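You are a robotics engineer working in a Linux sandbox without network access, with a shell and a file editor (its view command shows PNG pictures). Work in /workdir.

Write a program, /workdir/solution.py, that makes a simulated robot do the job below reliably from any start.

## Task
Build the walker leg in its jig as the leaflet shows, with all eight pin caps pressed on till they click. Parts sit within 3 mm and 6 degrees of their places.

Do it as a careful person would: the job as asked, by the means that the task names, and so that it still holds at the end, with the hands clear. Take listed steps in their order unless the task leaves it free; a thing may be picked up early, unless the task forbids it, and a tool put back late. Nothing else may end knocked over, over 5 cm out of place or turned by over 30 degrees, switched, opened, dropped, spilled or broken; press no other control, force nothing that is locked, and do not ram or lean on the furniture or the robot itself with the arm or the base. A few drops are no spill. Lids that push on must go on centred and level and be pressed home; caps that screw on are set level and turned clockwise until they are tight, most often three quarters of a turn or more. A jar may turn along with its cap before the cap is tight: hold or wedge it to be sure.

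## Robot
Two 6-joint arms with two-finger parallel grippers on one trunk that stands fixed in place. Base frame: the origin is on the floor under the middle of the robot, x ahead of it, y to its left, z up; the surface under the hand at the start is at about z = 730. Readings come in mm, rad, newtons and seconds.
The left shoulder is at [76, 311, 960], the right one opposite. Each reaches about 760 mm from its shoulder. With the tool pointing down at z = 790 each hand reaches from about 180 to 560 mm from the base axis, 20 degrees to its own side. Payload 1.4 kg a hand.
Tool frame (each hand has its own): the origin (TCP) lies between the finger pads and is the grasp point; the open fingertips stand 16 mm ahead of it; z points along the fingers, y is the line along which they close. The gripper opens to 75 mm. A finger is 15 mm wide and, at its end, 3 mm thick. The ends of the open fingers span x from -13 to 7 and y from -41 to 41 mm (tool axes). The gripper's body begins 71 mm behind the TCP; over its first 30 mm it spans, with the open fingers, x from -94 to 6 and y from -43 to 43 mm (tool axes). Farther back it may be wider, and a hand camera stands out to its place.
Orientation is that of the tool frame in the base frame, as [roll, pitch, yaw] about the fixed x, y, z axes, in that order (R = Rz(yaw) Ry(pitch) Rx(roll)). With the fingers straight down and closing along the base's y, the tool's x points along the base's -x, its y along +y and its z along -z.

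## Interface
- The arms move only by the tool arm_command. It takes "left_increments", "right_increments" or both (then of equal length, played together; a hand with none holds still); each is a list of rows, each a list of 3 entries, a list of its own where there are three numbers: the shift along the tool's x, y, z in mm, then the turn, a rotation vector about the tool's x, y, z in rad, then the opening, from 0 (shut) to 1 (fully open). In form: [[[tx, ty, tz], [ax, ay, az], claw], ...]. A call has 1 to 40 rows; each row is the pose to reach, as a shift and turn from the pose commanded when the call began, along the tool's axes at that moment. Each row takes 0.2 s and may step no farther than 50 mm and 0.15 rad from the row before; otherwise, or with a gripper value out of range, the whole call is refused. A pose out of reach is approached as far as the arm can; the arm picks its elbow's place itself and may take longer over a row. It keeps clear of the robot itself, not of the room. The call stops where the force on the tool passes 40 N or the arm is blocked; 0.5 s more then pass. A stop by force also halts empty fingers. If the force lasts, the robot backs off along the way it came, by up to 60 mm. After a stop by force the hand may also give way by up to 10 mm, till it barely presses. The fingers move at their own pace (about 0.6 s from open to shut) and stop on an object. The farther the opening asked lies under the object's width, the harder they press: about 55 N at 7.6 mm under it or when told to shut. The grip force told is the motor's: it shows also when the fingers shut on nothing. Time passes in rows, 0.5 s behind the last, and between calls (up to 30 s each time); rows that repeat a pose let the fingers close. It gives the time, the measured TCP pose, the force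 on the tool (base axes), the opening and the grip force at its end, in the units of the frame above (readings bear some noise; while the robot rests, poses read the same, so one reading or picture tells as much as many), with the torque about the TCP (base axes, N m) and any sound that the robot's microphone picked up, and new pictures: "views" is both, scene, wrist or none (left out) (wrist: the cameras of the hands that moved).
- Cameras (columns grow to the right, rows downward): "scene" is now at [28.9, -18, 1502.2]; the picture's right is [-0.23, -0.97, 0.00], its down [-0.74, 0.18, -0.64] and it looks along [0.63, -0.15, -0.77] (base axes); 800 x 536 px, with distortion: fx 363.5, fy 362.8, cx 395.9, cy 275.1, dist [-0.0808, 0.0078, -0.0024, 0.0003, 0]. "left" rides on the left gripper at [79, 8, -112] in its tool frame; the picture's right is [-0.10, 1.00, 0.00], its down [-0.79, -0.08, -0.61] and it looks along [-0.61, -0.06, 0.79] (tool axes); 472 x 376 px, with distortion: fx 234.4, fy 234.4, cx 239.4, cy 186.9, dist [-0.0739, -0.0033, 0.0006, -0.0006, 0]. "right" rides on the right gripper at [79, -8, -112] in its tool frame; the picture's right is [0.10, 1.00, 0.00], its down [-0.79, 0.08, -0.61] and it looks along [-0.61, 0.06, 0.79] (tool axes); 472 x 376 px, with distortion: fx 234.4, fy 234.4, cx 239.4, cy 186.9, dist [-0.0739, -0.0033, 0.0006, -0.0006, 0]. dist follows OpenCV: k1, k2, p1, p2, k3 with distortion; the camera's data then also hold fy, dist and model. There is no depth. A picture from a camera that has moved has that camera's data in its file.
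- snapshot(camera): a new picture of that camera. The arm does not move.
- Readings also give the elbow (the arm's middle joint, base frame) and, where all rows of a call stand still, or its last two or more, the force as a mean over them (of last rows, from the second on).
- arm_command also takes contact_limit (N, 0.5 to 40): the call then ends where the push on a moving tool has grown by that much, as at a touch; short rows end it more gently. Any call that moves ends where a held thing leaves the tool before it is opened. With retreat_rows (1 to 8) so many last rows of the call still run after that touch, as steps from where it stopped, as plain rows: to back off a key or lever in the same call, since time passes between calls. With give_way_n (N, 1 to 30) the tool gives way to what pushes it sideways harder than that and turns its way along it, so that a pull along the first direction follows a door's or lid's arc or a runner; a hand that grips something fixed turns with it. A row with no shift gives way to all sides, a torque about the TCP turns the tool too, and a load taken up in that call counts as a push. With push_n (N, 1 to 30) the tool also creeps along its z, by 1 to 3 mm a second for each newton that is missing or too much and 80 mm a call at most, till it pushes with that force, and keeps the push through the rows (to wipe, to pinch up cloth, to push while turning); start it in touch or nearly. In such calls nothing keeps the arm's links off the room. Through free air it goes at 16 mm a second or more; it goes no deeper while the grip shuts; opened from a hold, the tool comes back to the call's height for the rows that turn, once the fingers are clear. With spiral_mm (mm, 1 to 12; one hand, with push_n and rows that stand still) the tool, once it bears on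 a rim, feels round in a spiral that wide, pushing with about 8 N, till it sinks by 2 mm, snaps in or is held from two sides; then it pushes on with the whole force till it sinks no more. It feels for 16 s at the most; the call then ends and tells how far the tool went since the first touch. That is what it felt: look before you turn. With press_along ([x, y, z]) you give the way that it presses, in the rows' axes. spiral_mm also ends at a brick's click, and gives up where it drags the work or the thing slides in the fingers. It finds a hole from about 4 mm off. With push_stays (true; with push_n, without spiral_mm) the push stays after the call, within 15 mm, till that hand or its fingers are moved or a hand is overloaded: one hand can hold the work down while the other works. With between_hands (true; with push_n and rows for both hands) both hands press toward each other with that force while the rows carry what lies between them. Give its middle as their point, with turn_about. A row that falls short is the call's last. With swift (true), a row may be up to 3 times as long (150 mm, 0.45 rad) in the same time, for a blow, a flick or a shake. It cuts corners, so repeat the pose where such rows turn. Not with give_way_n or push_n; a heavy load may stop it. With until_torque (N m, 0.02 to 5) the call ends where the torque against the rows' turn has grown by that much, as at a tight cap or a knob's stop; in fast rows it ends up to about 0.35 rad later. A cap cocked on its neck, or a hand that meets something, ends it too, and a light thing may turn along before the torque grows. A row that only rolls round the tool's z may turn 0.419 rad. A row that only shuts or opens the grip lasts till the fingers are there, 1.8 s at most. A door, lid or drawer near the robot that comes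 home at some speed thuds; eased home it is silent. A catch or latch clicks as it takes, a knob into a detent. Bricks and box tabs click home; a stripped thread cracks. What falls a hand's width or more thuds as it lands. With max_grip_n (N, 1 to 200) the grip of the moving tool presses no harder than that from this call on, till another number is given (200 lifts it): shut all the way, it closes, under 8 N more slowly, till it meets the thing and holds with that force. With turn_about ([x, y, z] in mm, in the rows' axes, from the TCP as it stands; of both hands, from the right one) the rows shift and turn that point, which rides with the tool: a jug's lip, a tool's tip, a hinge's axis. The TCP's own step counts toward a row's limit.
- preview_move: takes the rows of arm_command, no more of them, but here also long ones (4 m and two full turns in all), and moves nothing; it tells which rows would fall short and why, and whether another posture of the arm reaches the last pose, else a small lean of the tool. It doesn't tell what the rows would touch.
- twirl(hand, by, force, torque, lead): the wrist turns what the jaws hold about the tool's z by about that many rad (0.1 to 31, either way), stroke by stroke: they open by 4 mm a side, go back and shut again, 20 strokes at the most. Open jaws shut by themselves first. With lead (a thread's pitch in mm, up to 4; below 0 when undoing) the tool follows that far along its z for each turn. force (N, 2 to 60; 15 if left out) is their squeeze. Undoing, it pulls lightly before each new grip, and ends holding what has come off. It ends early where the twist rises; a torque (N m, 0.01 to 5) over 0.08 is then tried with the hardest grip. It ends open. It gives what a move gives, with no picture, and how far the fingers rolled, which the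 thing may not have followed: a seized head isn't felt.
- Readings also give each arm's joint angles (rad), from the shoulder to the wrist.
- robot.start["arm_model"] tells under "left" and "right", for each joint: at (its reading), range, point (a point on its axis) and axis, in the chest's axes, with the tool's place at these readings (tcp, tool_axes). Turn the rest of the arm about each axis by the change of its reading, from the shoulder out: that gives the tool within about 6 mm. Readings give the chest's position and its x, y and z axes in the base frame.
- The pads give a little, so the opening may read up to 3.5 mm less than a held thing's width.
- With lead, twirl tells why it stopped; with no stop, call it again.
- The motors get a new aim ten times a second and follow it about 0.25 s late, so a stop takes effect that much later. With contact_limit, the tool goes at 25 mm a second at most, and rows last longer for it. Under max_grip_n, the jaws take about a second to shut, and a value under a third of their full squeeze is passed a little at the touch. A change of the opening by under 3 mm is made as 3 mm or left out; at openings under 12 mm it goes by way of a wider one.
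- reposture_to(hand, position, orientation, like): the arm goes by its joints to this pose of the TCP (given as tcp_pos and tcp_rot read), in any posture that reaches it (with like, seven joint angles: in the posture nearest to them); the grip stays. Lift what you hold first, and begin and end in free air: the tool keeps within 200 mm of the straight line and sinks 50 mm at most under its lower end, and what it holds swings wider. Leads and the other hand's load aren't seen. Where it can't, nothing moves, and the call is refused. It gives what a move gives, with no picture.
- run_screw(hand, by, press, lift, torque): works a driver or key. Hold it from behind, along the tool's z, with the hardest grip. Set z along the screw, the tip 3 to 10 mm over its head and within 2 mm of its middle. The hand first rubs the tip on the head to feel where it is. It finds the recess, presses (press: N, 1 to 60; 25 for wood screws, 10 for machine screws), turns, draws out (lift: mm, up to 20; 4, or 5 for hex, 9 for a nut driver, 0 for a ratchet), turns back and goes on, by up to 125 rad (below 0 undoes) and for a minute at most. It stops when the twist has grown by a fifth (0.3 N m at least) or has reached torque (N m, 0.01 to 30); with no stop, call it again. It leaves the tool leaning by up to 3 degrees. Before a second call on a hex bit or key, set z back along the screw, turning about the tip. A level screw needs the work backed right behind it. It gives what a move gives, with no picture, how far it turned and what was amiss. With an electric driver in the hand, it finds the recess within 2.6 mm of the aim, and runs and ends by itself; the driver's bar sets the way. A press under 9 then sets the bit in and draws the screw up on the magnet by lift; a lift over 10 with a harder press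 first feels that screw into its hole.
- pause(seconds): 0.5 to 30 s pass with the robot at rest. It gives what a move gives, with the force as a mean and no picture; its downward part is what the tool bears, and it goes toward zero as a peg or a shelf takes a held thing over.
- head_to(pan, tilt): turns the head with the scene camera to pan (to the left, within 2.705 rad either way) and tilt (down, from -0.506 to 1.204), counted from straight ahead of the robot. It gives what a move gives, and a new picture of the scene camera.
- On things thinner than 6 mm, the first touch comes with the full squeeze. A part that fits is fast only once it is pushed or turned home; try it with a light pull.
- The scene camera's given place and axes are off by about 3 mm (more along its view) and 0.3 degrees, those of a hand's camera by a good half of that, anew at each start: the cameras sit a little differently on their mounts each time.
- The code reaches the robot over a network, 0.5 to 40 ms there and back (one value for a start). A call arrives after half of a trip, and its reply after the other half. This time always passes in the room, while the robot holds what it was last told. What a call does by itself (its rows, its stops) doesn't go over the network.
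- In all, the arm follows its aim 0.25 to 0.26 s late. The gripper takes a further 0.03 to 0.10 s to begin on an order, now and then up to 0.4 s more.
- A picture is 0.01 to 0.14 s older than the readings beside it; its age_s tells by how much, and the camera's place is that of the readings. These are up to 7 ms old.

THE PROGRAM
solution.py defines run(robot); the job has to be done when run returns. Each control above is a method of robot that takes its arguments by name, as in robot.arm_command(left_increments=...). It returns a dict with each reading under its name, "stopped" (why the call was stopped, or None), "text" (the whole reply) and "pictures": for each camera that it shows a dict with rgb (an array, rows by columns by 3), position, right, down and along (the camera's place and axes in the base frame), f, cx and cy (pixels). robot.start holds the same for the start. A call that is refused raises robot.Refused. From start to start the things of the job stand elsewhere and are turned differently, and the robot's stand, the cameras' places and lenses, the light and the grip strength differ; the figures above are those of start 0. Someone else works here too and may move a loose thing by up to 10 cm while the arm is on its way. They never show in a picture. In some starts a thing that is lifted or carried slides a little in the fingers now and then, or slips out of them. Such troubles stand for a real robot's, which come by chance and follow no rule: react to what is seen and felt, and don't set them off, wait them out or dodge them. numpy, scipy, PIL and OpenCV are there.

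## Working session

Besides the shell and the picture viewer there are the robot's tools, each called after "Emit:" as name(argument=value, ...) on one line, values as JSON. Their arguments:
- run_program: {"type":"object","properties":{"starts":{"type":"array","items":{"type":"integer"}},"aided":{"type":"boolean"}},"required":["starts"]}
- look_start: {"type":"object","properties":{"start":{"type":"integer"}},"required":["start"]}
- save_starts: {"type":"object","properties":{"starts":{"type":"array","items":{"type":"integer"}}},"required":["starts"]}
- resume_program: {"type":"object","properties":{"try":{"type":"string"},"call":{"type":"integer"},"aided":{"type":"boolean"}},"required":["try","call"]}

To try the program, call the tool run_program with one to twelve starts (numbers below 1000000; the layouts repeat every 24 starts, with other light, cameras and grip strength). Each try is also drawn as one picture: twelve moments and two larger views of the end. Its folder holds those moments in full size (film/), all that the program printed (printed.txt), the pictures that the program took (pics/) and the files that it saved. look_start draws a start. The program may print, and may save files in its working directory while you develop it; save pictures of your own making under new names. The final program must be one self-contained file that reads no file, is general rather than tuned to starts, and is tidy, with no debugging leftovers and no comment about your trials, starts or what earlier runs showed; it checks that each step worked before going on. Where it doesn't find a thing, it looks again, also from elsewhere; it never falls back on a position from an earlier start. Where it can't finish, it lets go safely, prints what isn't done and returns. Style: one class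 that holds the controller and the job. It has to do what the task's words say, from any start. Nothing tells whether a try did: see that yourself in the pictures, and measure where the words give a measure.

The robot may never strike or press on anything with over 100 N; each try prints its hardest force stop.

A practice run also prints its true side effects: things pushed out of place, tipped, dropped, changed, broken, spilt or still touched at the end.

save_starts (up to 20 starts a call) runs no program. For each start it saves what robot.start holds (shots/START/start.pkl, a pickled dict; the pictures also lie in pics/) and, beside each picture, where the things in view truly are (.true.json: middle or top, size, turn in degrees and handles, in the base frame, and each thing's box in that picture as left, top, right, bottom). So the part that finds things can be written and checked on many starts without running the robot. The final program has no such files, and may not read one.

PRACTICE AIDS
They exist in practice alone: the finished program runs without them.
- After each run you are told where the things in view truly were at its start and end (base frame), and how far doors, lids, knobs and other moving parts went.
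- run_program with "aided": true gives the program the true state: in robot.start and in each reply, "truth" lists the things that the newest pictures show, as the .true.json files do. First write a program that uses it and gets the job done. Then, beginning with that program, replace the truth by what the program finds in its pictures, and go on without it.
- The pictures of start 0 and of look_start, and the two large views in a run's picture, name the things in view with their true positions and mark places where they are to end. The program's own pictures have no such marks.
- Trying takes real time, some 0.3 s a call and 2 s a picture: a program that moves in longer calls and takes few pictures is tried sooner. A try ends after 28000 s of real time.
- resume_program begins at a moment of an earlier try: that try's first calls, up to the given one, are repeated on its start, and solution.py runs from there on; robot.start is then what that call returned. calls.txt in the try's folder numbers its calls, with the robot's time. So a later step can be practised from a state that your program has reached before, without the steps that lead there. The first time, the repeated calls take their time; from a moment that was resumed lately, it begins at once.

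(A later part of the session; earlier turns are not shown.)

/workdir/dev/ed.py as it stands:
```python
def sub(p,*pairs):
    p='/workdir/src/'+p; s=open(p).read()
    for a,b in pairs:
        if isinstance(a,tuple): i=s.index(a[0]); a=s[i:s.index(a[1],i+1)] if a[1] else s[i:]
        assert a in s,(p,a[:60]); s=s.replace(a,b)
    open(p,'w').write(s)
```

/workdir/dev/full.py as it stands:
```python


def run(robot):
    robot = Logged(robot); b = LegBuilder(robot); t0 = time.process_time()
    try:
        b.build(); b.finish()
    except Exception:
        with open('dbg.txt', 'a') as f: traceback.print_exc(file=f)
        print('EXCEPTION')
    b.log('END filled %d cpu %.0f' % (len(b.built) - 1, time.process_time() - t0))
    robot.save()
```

View /tmp/m.png

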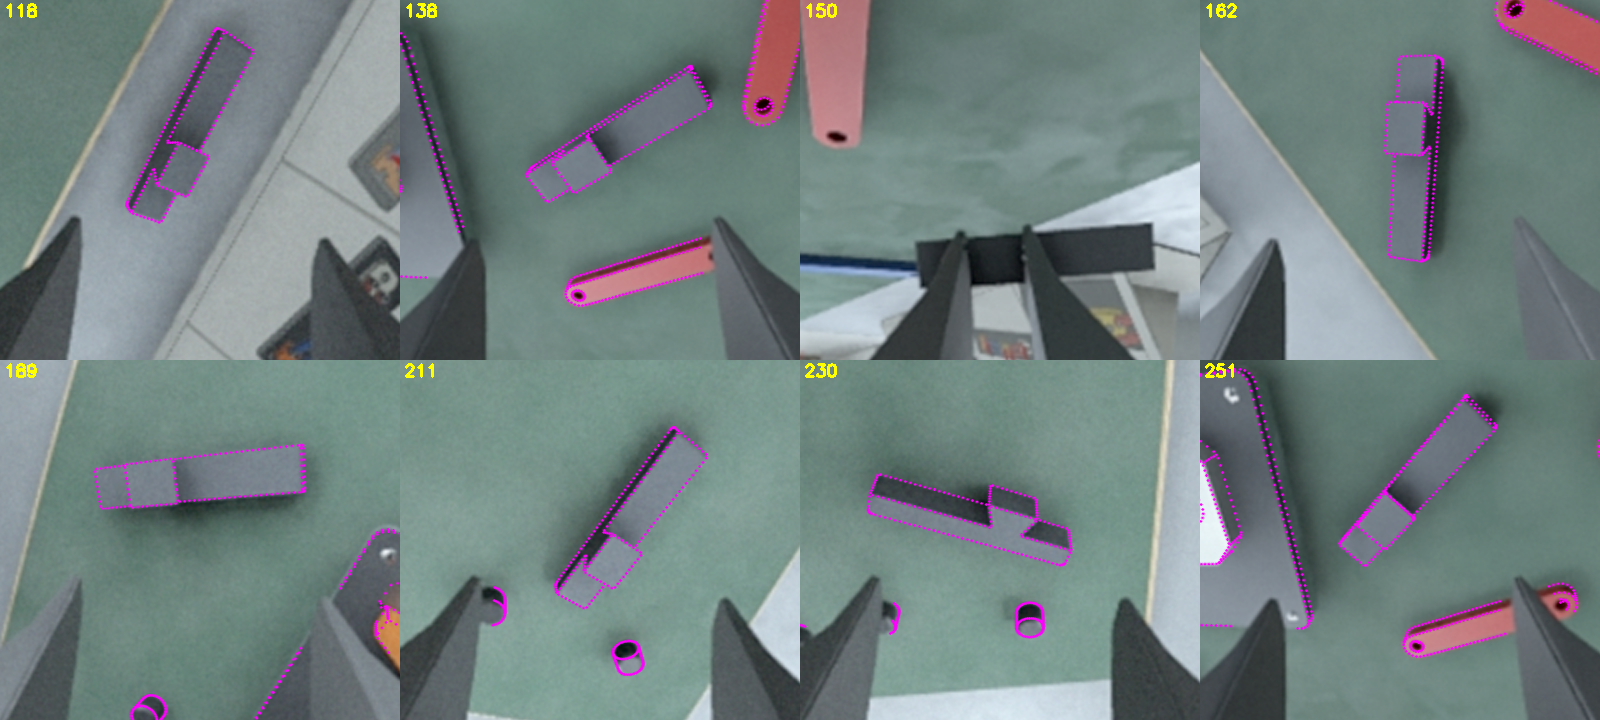

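```bash
cd /workdir && ls runs | tail -8 && grep -n "topples\|regrasps" src/*.py && cat strip.sh && cat build.sh
```

```text
045_start579774
045_start632593
045_start869047
045_start907402
046_start98
047_start98
048_start98
049_start223606
src/40_plan.py:83:def kind_of(name, centre, boxes, symmetries=(np.eye(3),), lays=(np.eye(3),), sides=(), topples=()):
src/40_plan.py:87:    topples: further leans, from each of which it falls into the nearest of the lays.
src/40_plan.py:92:             for R in topples]
src/40_plan.py:105:                 topples=[about(axis, a) for axis in (0, 1) for a in (-0.5, -0.25, 0.25, 0.5)])
src/40_plan.py:115:                topples=[about(1, a) for a in (-0.8, -0.4, 0.35, 1.85, 2.1)] + [about(0, a) for a in (-0.25, 0.25)]),
src/40_plan.py:119:                topples=[about(axis, a) for axis in (0, 1) for a in (-0.3, 0.3)])]
src/40_plan.py:123:                             topples=[about(0, a) for a in (-0.85, -0.4, 0.4, 0.85)]
src/60_arms.py:32:        self.regrasps = 0  # parts laid down since a seat was filled
src/80_planning.py:68:        best, detour = Record(cost=np.inf), REGRASP_COST * (1 + self.regrasps)
src/90_steps.py:122:        self.regrasps += 1
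src/90_steps.py:284:        seat.place, seat.unsure, self.heard, self.regrasps = place, False, '', 0
src/90_steps.py:340:        while self.patience > 0 and self.regrasps < 9:
#!/bin/bash
cd /workdir; cat src/[0-9]*.py | grep -v 'self\.log(\|# DEBUG' > solution.py; python3 -c "import ast;ast.parse(open('solution.py').read())"
#!/bin/bash
cd /workdir; cat src/[0-9]*.py "$@" > solution.py; python3 -c "import ast;ast.parse(open('solution.py').read())"
```

```bash
cd /workdir && sed -n 60,190p src/40_plan.py
```

```text
    return pose(spots, R) @ pose(-spots) @ grasps, widths + 18 * abs(angle), costs + 15 * abs(angle)


def makeshifts(kind):
    """Grasps that are good only for moving a part: on a pin or another narrow place, square to it or not."""
    if kind.makeshifts is None:
        pins = [(axis, (x - 3, y - 3, 17), (x + 3, y + 3, 30))
                for x, y in PINS.get(kind.name, [])[:2] for axis in (0, 1)]
        skews = np.vstack([np.zeros(3)] + [size * about(1, np.arange(8) * np.pi / 4) @ X for size in (0.2, 0.4, 0.6)])
        every = all_pinches(kind.body, kind.centre, pins or kind.boxes, skews)
        if kind.name in ('thigh', 'shin'):
            square = [a[every[2] < 4] for a in every]
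            every = [np.concatenate(a) for a in zip(every, swung(*square, -0.28), swung(*square, 0.28))]
        kind.makeshifts = [a[::len(kind.symmetries) // 12 + 1] for a in every]
    return kind.makeshifts


def resting(body, R):
    """The pose of a body turned by R with its lowest point on the ground and its middle over the origin."""
    p = body.hull @ R.T
    return pose(-np.r_[(p.min(0) + p.max(0))[:2] / 2, p[:, 2].min()], R)


def kind_of(name, centre, boxes, symmetries=(np.eye(3),), lays=(np.eye(3),), sides=(), topples=()):
    """All that is known of a kind of part.

    boxes: where it can be pinched; lays: the attitudes it may be put down in; sides: others that it may be found in;
    topples: further leans, from each of which it falls into the nearest of the lays.
    """
    body, centre = SHAPES[name], np.array(centre, float)
    grasps, widths, costs = all_pinches(body, centre, boxes)
    falls = [(resting(body, R), resting(body, max(lays, key=lambda lay: lay[2] @ R[2])), 2.0 + 3 * np.arccos(R[2, 2]))
             for R in topples]
    return Record(name=name, body=body, centre=centre, boxes=boxes,
                  grasps=grasps, widths=widths, costs=costs, makeshifts=None,
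                  radius=norm(body.hull[:, :2]).max(), rests=[resting(body, R) for R in (*lays, *sides)],
                  symmetries=np.array([pose(centre, R) @ pose(-centre) for R in symmetries]),
                  lays=[(resting(body, R), resting(body, R), 12.0 * (R[2, 2] < 0.5)) for R in lays] + falls)


def catalogue():
    """The kinds of part, by name."""
    quarter, half, upright = np.pi / 2, np.pi, np.eye(3)
    block = dict(lays=[upright] + [about(axis, a) for axis in (0, 1) for a in (-quarter, quarter)],
                 sides=[about(0, half)],
                 topples=[about(axis, a) for axis in (0, 1) for a in (-0.5, -0.25, 0.25, 0.5)])
    kinds = [
        kind_of('hip', (0.5, 0, 8), [(0, (-24.5, -17, 0), (24.5, 17, 16)), (1, (-15, -27, 0), (24, 27, 16))], **block),
        kind_of('knee', (0, 0, 8), [(0, (-26, -20, 0), (26, 20, 16)), (1, (-20, -27, 0), (20, 27, 16))],
                (upright, about(2, half)), **block),
        kind_of('foot', (0, -8, 8), [(0, (-20, -36, 0), (20, -20, 16), 0.3), (0, (-20, -5, 0), (20, 11, 16)),
                                     (1, (-17, -39.5, 0), (1, 14.5, 16))], **block),
        kind_of('sole', (3, -3, 8), [(0, (-9, -22, 0), (9, -4, 16)), (0, (0.4, -2, 0), (9, 38, 16), 0.5),
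                                     (1, (-9, -23, 0), (-2, -3, 16), 2), (2, (0.4, -36, 0), (9, 36, 16), 1)],
                lays=(upright, about(1, quarter)), sides=(about(0, half), about(0, -0.21) @ about(1, -quarter)),
                topples=[about(1, a) for a in (-0.8, -0.4, 0.35, 1.85, 2.1)] + [about(0, a) for a in (-0.25, 0.25)]),
        kind_of('cap', (0, 0, 6), [(1, (-3, -7, 1.5), (3, 7, 12), 0, 20), (2, (-5, -5, 0), (5, 5, 12), 2)],
                about(2, HEADINGS),
                lays=(upright, about(1, quarter), about(0, half)),
                topples=[about(axis, a) for axis in (0, 1) for a in (-0.3, 0.3)])]
    for name in ('thigh', 'shin'):
        kinds.append(kind_of(name, (0, 0, 4), [(1, (-36, -7, 0), (36, 7, 8)), (2, (-30, -7, 0), (30, 7, 8), 1)],
                             [upright] + [about(axis, half) for axis in range(3)], sides=(about(0, quarter),),
                             topples=[about(0, a) for a in (-0.85, -0.4, 0.4, 0.85)]
                             + [about(1, a) for a in (-0.25, 0.25)]))
    return {kind.name: kind for kind in kinds}


# ---------------------------------------------------------------- room for the hand

def relief_pixels(points):
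    return points[..., :2] + [0, 750]


def relief_of(patches):
    """Maps of the height of what stands on the table, from (outline, height) patches, with wider and wider margins."""
    heights = np.full((1500, 950), TABLE, np.float32)
    for ring, height in sorted(patches, key=lambda patch: patch[1]):
        fill(heights, relief_pixels(ring), float(height))
    return Record(sharp=cv2.dilate(heights, disc(1)), near=cv2.dilate(heights, disc(4)),
                  blunt=cv2.dilate(heights, np.ones((19, 19), np.uint8)))


def patches_of(body, T):
    """A body's footprints with their heights."""
    if T[2, 2] > 0.995:
        return [(p, p[:, 2].max()) for p in (apply(T, c[len(c) // 2:]) for c in body.corners)]
    return [(convex(p[:, :2]), p[:, 2].max()) for p in (apply(T, c) for c in body.corners)]


def headroom(heights, points):
    """The least height of the points over the ground."""
    ground = at(heights, relief_pixels(points)) if np.ndim(heights) else heights
    return (points[..., 2] - ground).min(-1)


def finger_points(T, width, outline):
    """Points of the fingers' outline for tool poses and openings."""
    sides = np.repeat([-0.5, 0.5], 2 * len(outline))[:, None]
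    return apply(T, fingers(0, outline)) + sides * (np.minimum(width, OPEN)[..., None] * T[..., :3, 1])[..., None, :]


def hand_room(relief, T, width):
    """Height of the fingertips, and of the rest of the hand, over what lies below them."""
    return (headroom(relief.sharp, finger_points(T, width, FINGER_END)),
            np.minimum(headroom(relief.blunt, finger_points(T, width, FINGER_ROOT)),
                       headroom(relief.blunt, apply(T, HAND_BODY))))


def cramped(relief, T, width):
    """Whether fingertips that are a few mm out of place could land on something."""
    return headroom(relief.near, finger_points(T, width, FINGER_END)) < -1


FLAT = Record(sharp=0.0, near=0.0, blunt=0.0)
TIGHT_PLAY, AMPLE_PLAY = 11.0, 18.0  # by how much more than a part's width the fingers open


def room_cost(relief, T, width, slack=0.0, press=0.0):
    """Cost of the closeness of a hand to the things around while it opens from a width.

    slack is room that is granted, and press is how far the arm may yield where the open fingertips touch.
    """
    opened = np.add(hand_room(relief, T, width + TIGHT_PLAY), press)
    tips, body = np.minimum(hand_room(relief, T, width), opened) + slack
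    cost = (np.maximum(2.5 - tips, 0) / 1.5) ** 2 + (np.maximum(14 - body, 0) / 7) ** 2
    cost += sum(cramped(relief, shifted(T, slack * Z), width + play) for play in (TIGHT_PLAY, AMPLE_PLAY))
    return np.where((tips > 0.5) & (body > 3.5), cost, np.inf)


def posture_cost(side, error, T, rise, care=1.0):
```

```bash
cd /workdir && cat src/90_steps.py
```

```text
    # ------------------------------------------------------------ handling

    def bear(self, arm, grip, steps, point=(0, 0, 0)):
        """Takes what sits at grip in the hand through steps of (its pose, the force it exerts at its point, rows)."""
        aims = [(self.steer(arm, T @ inv(grip), force, apply(T, [point])[0]), rows) for T, force, rows in steps]
        try:
            if not self.play(arm, aims, pressing=True):
                self.play(arm, aims[-1:], pressing=True)
        except Setback:  # a stop against the work does no harm, and what came of it is looked at next
            self.log('STOP in bear')
            self.play(arm, [(arm.q, 2)])

    def confirm_hold(self, arm):
        """Gives the part up as fallen if the fingers no longer have it."""
        held = arm.held
        if abs(arm.width - held.width + 1) > 4.5 if held.firm else arm.width < 2:
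            self.log('width %.1f of %.1f' % (arm.width, held.width))
            for seat in self.seats:  # it may have dropped into the seat that it was meant for, if that is near
                seat.unsure &= norm(gap(self.jig @ seat.T, self.carried(arm))[:2]) < 40
            self.suspect(held.kind, self.carried(arm))
            self.release(arm)
            raise Setback('the %s is not in the fingers as it should be' % held.kind.name)

    def follow(self, arm, thing, spread):
        """Finds a part anew as the hand comes down on it."""
        view = self.look(arm)
        found = refind(view, thing, spread, self.screens(thing), 0.7)
        self.log('  refind %.2f' % found.merit, gap(thing.T, found.T), view, None, 'near')
        if found.merit > CREDIBLE[thing.name] - 0.1:
            thing.T = found.T
        elif not trunk_hides(view.T[:3, 3], thing.T[:3, 3]):
            self.lift(arm, 30)
            raise Setback('the %s is not where it was' % thing.name)

    def shove(self, thing):
        """Shifts a part along the ground with the shut fingertips."""
        plan = self.plan_shove(thing)
        if plan is None:
            return
        arm, tip, planned = plan.arm, inv(plan.hand), thing.T
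        self.log('SHOVE %s %s by %s %s press %s at %s' % (thing.name, thing.xy.round(), (plan.end - plan.start).round(), arm.name, plan.on_top, plan.start.round()))
        self.use(arm)
        arm.claw = 1.0
        self.hover(arm, shifted(plan.hand, plan.start), 40)
        for spread, height, claw in ((5, 25, 1.0), (2, 6 * plan.on_top, 0.0)):
            self.follow(arm, thing, spread)
            arm.claw, error = claw, gap(planned, thing.T)[:3]
            self.lower(arm, shifted(plan.hand, plan.start + error), height)
        start, end, down = plan.start + error, plan.end + error, -(DRAG_FORCE if plan.on_top else 1.0) * Z
        path = along(np.array([np.r_[start[:2], end[2]], end]), 12)
        steps = [(pose(start), down / 3, 4), (pose(path[0]), down, 3)]
        self.bear(arm, tip, steps + [(pose(point), down + unit(end - start), 2) for point in (*path, end)])
        self.log('  shoved', gap(pose(end), self.tool(arm) @ tip), self.look(arm), None, 'shoved')
        self.loose = [other for other in self.loose if other is not thing]
        self.expect(thing.kind, plan.rest)
        self.upset.add(thing.name)
        self.lift(arm, 50)

    def pick(self, thing):
        """Takes a loose part in the fingers; one that cannot be taken where it lies is shifted first."""
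        failures, thing.evidence, thing.looks = self.failures_at(thing.xy), 0.0, 0
        plan = self.plan_pick(thing) if failures % 4 < 3 else None
        if plan is None:
            self.shunned.append(thing.T)
            if failures:
                self.shove(thing)
            raise Setback('there is no way to take the %s' % thing.name)
        arm, inner, thing.T = plan.arm, plan.grasp, plan.T
        self.log('PICK %s %s %s cost %.1f lean %.0f w %.0f %s' % (thing.name, thing.xy.round(), arm.name, plan.cost, np.degrees(np.arccos(min(1, -plan.tool[2, 2]))), plan.width, 'seat' if plan.seat else 'LAY' + '*' * plan.makeshift))
        self.use(arm)
        arm.claw = 1.0
        self.hover(arm, plan.tool, 30)
        self.shunned.append(plan.tool)
        for spread, height in ((5, 13), (2, 0)):
            self.follow(arm, thing, spread)
            arm.claw = min(1.0, plan.opening / OPEN)
            self.lower(arm, thing.T @ inner, height)
        for again in (True, False):
            off = gap(thing.T @ inner, self.tool(arm))
            self.log('  at %.0f' % (plan.opening - plan.width), off)
            if off[2] < 2.2 + (not again) + 3 * plan.makeshift and norm(off[:2]) < 3.5:
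                break
            if not again:
                self.lift(arm, 40)
                raise Setback('the fingers met something beside the %s' % thing.name)
            self.lower(arm, thing.T @ inner, 0)
        if plan.makeshift:  # the fingertips stay on the ground while they close, to get as much of the part as they can
            self.bear(arm, inv(inner), [(thing.T, -2.5 * Z, 4)], inner[:3, 3])
        grip = inv(self.tool(arm)) @ thing.T
        grip[1, 3] = inv(inner)[1, 3]
        self.set_opening(arm, 0, 6)
        self.loose = [other for other in self.loose if other is not thing]
        seen = inv(nudged(arm.mount, arm.error[MOUNT])) @ grip
        arm.held = Record(kind=thing.kind, seen=seen, anchor=seen, width=plan.width, firm=not plan.makeshift,
                          score=0.65, failures=0)
        self.confirm_hold(arm)
        self.shunned.pop()
        self.lift(arm, 40)
        self.confirm_hold(arm)
        view = self.look(arm)
        score = self.check_grip(arm, view, first=True)
        self.log('  grip %.2f w %.1f' % (score, arm.width), gap(grip, self.grip(arm)), view, arm, 'grip')
        if score > 0.5 and arm.held.firm:  # the part is midway between the fingers, which tells how the camera sits
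            middle = apply(arm.held.seen @ inner, [PAD])
            self.learn(arm, lambda error, _: apply(nudged(arm.mount, error[MOUNT]), middle)[:, 1], np.array([[0.25]]))

    def release(self, arm):
        """Takes the load off the part, opens the fingers and lifts them clear."""
        held, arm.held = arm.held, None
        self.play(arm, [(arm.q, 2)])
        self.set_opening(arm, max(held.width, arm.width) + TIGHT_PLAY + 1, 5)
        self.lift(arm, 50)

    def lay_down(self, arm, plan):
        """Sets the held part down on the board and lets go."""
        kind = arm.held.kind
        self.hover(arm, plan.place @ inv(self.grip(arm)), 28)
        self.check_grip(arm, self.look(arm))
        for height in (10, -3):
            self.lower(arm, plan.place @ inv(self.grip(arm)), height)
        self.regrasps += 1
        self.expect(kind, plan.rest)
        self.release(arm)

    def deliver(self, arm):
        """Takes the held part to its seat, or to where it can be gripped better."""
        held = arm.held
        for seat in self.seats:
            seat.unsure = False
        hold = arm, inv(self.grip(arm))[None], np.array([held.width]), np.zeros(1)
        direct = held.firm and held.failures < (2 if held.kind.name == 'cap' else 3)
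        plan = self.route(held.kind, [hold], self.relief(), direct)
        if plan is None:
            self.put_aside(arm)
        elif plan.seat is None:
            self.log('LAY %s cost %.1f' % (plan.place[:3, 3].round(), plan.cost))
            self.lay_down(arm, plan)
        else:
            self.log('SEAT %s cost %.1f lean %.0f' % (plan.place[:2, 3].round(), plan.cost, np.degrees(np.arccos(min(1, -(plan.place @ inv(self.grip(arm)))[2, 2])))))
            self.insert(arm, plan.seat, plan.place)

    def put_aside(self, arm):
        """Sets the held part down, however it is held, on the nearest free spot."""
        kind, T = arm.held.kind, self.carried(arm)
        spots = self.spots(self.relief(), kind)
        places = spots @ resting(kind.body, T[:3, :3])
        place = places[np.minimum(posture_cost(arm.side, arm.error, places @ inv(self.grip(arm)), 45), 1e3).argmin()]
        self.upset.add(kind.name)
        self.log('ASIDE %s' % place[:3, 3].round())
        self.lay_down(arm, Record(place=shifted(place, 1.5 * Z), rest=place))

    # ------------------------------------------------------------ fitting

    def line_up(self, arm, first):
        """Brings the held part to just over a pose in the jig's frame, by sight of both."""
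        for _ in range(2):
            self.hover(arm, self.jig @ first @ inv(self.grip(arm)), 26)
            for height in (13, 5):
                self.lower(arm, self.jig @ first @ inv(self.grip(arm)), height)
                self.confirm_hold(arm)
                view = self.look(arm)
                seen = self.sight_jig(arm, view) or self.sight_jig(arm, view, search=True)
                self.check_grip(arm, view)
                self.log('  hover %d %s grip %.2f' % (height, view.jig, view.grip), gap(self.jig @ first, self.carried(arm)))
                if not seen and view.matched < 0.3:
                    break
            else:
                return
            self.log('', None, view, arm, 'nojig')
            self.lift(arm, 30)
            self.regain_jig(arm)
        self.shunned.append(self.jig @ first @ inv(self.grip(arm)))
        raise Setback('the jig cannot be seen from over the seat')

    def insert(self, arm, seat, place):
        """Puts the held part into a seat, where it is to have a pose in the jig's frame."""
        held, entry = arm.held, ENTRIES[seat.name]
        firsts = np.array([first_touch(place, entry.depth, way) for way in entry.ways])
        k = (np.minimum(posture_cost(arm.side, arm.error, self.jig @ firsts @ inv(self.grip(arm)), 40), 50)
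             + [2 * seat.tried.count(i) for i in range(len(firsts))]).argmin()
        seat.tried.append(k)
        seat.aimed, seat.unsure, self.heard = place, True, ''
        self.line_up(arm, firsts[k])
        way, first, home = entry.ways[k], self.jig @ firsts[k], self.jig @ place
        if way is STRAIGHT:
            steps = [(shifted(first, -2 * Z), 0 * Z, 3), (shifted(first, -2 * Z), -1.5 * Z, 2)]
            steps += [(shifted(first, -4 * Z), d - 2 * Z, 2) for d in (X, Y, -X, -Y)] + [(home, -3 * Z, 3)]
        else:
            side, down = home[:3, :3] @ way.toward, shifted(first, -3 * Z)
            within, home = shifted(first, 3.5 * side - 3.5 * Z), shifted(home, max(entry.depth - 9, 0) * Z)
            steps = [(down, 0 * Z, 3), (down, -1.5 * Z, 2), (within, 2.5 * side - 1.5 * Z, 5),
                     (within, 2.5 * side - 1.5 * Z, 1), (home, 1.5 * side - 3 * Z, 5)]
        steps += [(home, -entry.push * Z, 3), (home, -entry.push * Z, 1), (home, -2 * Z, 3)]
        self.bear(arm, self.grip(arm), steps, way.low)
        self.jig_doubt = self.jig_doubt + [0.5, 0.5, 1e-5]
        self.confirm_hold(arm)
        view = self.look(arm)
        self.sight_jig(arm, view)
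        self.check_grip(arm, view)
        off = gap(self.jig @ place, self.carried(arm))
        self.log('  pushed way %d %s grip %.2f' % (k, view.jig, view.grip), off, view, arm, 'in')
        tilt = 0.13 if seat.name in ('cap', 'sole') else 0.05
        sunk = off[2] < entry.home and norm(off[:2]) < 3.5 and norm(off[3:5]) < tilt
        if seat.name == 'cap' and (sunk or 'snap' in self.heard):
            sunk = self.click(arm, self.grip(arm), self.carried(arm)) or sunk
        if not sunk:
            held.failures += 1
            self.shunned.append(home @ inv(self.grip(arm)))
            self.lift(arm, entry.depth + 20)
            raise Setback('the %s did not go in' % seat.name)
        self.release(arm)

    def click(self, arm, grip, T):
        """Presses what sits at grip in the hand, and is now at T, down harder and harder until a cap clicks."""
        for force in CLICK_FORCES:
            if 'snap' not in self.heard:
                self.bear(arm, grip, [(T, -force * Z, 7), (T, -force * Z, 2), (T, -2 * Z, 5)])
                self.log('  press %d heard %s' % (force, self.heard), gap(T, self.tool(arm) @ grip))
        return 'snap' in self.heard

    def poke(self, arm, point, force):
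        """Presses down on a point with the tips of the shut fingers; with no force given, until a cap clicks."""
        touch = self.plan_touch([arm], [(point + 6 * Z, self.relief())])
        if touch.cost == np.inf:
            return
        arm.claw, T, tip = 0.0, pose(point), inv(touch.hand)
        self.hover(arm, T @ inv(tip), 22)
        jig = self.jig
        self.sight_jig(arm, self.look(arm))
        T = self.jig @ inv(jig) @ T
        for height in (12, 5):
            self.lower(arm, T @ inv(tip), height)
        self.bear(arm, tip, [(T, -1 * Z, 4), (T, -(force or 4) * Z, 5), (T, -(force or 4) * Z, 2), (T, -2 * Z, 3)])
        self.log('  poked', gap(T, self.tool(arm) @ tip))
        if not force:
            self.click(arm, tip, T)
        self.lift(arm, 50)
        self.set_opening(arm, OPEN, 4)

    def judge(self, view, name, place):
        """Fits a part at its seat; the find tells whether it sits as it should."""
        body, home = SHAPES[name], self.jig @ place
        others = [(other, self.jig @ T) for other, T in self.built if T is not place]
        starts = [home, shifted(home, 5 * Z)] + [shifted(home, 10 * Z)] * (ENTRIES[name].depth > 10)
        prior = belief((2, 2, 4), 0.01 if name == 'cap' else 0.05)
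        fits = [fit(view, [(body, np.eye(4))], T, prior, (4, 3) + FINE, others) for T in starts]
        found = max(fits, key=lambda f: f.score + 0.04 * (f is fits[0]))
        telling = sole_before_foot(view, self.jig) if name == 'sole' else silhouette(view, [(body, found.T)], -1)
        off, colours = gap(home, found.T), tints(view.rgb[telling & view.free])
        self.log('  judge %s %s n%d %s like %.2f/%d' % (name, ' '.join('%.2f' % f.score for f in fits), found.count, view.jig, likeness(colours, name).sum() / (len(colours) + 1), len(colours)), off, view, None, 'judge')
        found.coloured = likeness(colours, name).sum() >= (0.6 if name in ('cap', 'sole') else 0.12) * len(colours)
        found.there = found.score > max(CREDIBLE[name], 0.4) and norm(off[:2]) < 5 and found.coloured
        corners_off = norm(apply(found.T, body.hull) - apply(home, body.hull)).max()
        found.seated = found.there and len(colours) > 7 and norm(off[:3]) < 2.8 and corners_off < 3.8
        return found

    def secure(self, seat):
        """Checks a part that was let go at its seat, and presses it home if it needs that."""
        arm, place = self.busy, seat.aimed
        kind, cap, views = self.kinds[seat.name], seat.name == 'cap', []
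        for attempt in range(4):
            if cap and 'snap' in self.heard:
                break
            if attempt < 2:
                views.append(self.look(arm))
                self.sight_jig(arm, views[-1])
            else:
                views.append(self.look_at((self.jig @ place)[:2, 3], 215, views) or views[-1])
            found = self.judge(views[-1], seat.name, place)
            if found.seated and attempt >= {'cap': 3, 'sole': 1}.get(seat.name, 0):
                self.unheard += cap
                break
            if attempt % 2 == 0 and (found.there or seat.name == 'sole' and found.coloured):
                top = (2, -13, 16) if seat.name == 'sole' else kind.centre * [1, 1, 2]
                self.poke(self.busy, apply(found.T if found.there else self.jig @ place, [top])[0], None if cap else 6)
        else:
            seat.unsure = False
            self.suspect(kind, found.T)
            if found.there:
                self.expect(kind, found.T)
            self.audits.add(0)  # what the part rests on may have moved
            raise Setback('the %s does not sit right' % seat.name)
        seat.place, seat.unsure, self.heard, self.regrasps = place, False, '', 0
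        self.log('DONE %s' % seat.name)

    def audit(self):
        """Looks whether the blocks, the sole and the links are still in place; opens the seat of one that is not."""
        for seat in self.seats:
            seat.checked = seat.place is None or seat.name == 'cap'
        views = []
        while len(views) < 4 and (doubted := [seat for seat in self.seats if not seat.checked]):
            view = self.look_at(np.mean([(self.jig @ seat.place)[:2, 3] for seat in doubted], 0), 240, views)
            if view is None:
                return
            if view.matched < 0.3:
                self.regain_jig(self.busy)
            views.append(view)
            for seat in doubted:
                found = self.judge(view, seat.name, seat.place)
                seat.checked = found.there and found.count > 25 and norm(gap(self.jig @ seat.place, found.T)[:3]) < 3.5
        for seat in self.seats:
            if not seat.checked:
                seat.place, seat.unsure = None, True
                self.log('AUDIT %s' % seat.name)
                self.secure(seat)

    # ------------------------------------------------------------ the job

    def recover(self):
        """After a setback: gets the working hand clear and finds out whether it still has its part."""
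        arm = self.busy
        try:
            if arm and arm.held:
                self.set_opening(arm, 0)
                self.confirm_hold(arm)
            if arm and self.tool(arm)[2, 3] < BOARD + 60:
                self.lift(arm, 45)
        except (Setback, self.robot.Refused):
            pass

    def step(self, name):
        """One step toward filling a seat of a kind."""
        held = self.busy and self.busy.held
        if self.jig is None:
            self.survey()
        elif held:
            (self.deliver if held.kind.name == name else self.put_aside)(self.busy)
        elif unsure := [seat for seat in self.seats if seat.unsure]:
            self.secure(unsure[0])
        else:
            thing = self.find(name)
            if name == 'cap' and ('cap' in self.upset or abs(thing.T[2, 3] - BOARD) > 3):
                self.examine(thing)
            self.pick(thing)

    def build(self):
        """Fills the seats in the leaflet's order, with a check before the links, before the caps and at the end."""
        most = 0
        while self.patience > 0 and self.regrasps < 9:
            filled = next((i for i, seat in enumerate(self.seats) if seat.place is None), len(self.seats))
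            if len(self.built) > most:
                most, self.patience = len(self.built), PATIENCE
            try:
                if due := {count for count in self.audits if count <= filled}:
                    self.audit()
                    self.audits -= due
                elif filled < len(self.seats):
                    self.step(self.seats[filled].name)
                else:
                    return
            except (Setback, self.robot.Refused, ValueError) as setback:  # the last: a plan had nothing to go on
                self.log('SETBACK %s' % setback)
                print('Setback: %s.' % setback)
                self.patience -= 1
                self.recover()

    def finish(self):
        """Sets down whatever is still held, takes the hands away and tells what is not done."""
        for arm in self.arms:
            for action in (self.put_aside, self.put_aside, self.release, self.park, self.park):
                try:
                    if arm.held or action == self.park:
                        action(arm)
                except (Setback, self.robot.Refused, ValueError):
                    self.recover()
        missing = [seat.name for seat in self.seats if seat.place is None] + ['the click of a cap'] * self.unheard
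        print('Not done: %s.' % ', '.join(missing) if missing else 'The leg is built and all eight caps clicked.')


def run(robot):
    """Does the job."""
    builder = LegBuilder(robot)
    builder.build()
    builder.finish()
```

```bash
cd /workdir && python3 - <<'E'
exec(open('/workdir/dev/ed.py').read())
sub('40_plan.py',("(-0.8, -0.4, 0.35, 1.85, 2.1)","(-0.8, -0.4, 0.2, 1.85, 2.1)"))
sub('90_steps.py',("self.regrasps < 9","self.regrasps < 14"))
E
./build.sh dev/harness.py dev/full.py && python3 - <<'E'
import random,glob,re
used={int(re.search(r'start(\d+)',d).group(1)) for d in glob.glob('/workdir/runs/*start*')}
random.seed(5050)
def mk(l):
    while True:
        s=random.randrange(4200,41000)*24+l
        if s not in used: used.add(s); return s
print([mk(l) for l in (2,2,2,14,21,22,20,19,8,9,13,17)])
E
```

```text
[209114, 260210, 709322, 828110, 419157, 915934, 666188, 667195, 548456, 220617, 663589, 618353]
```

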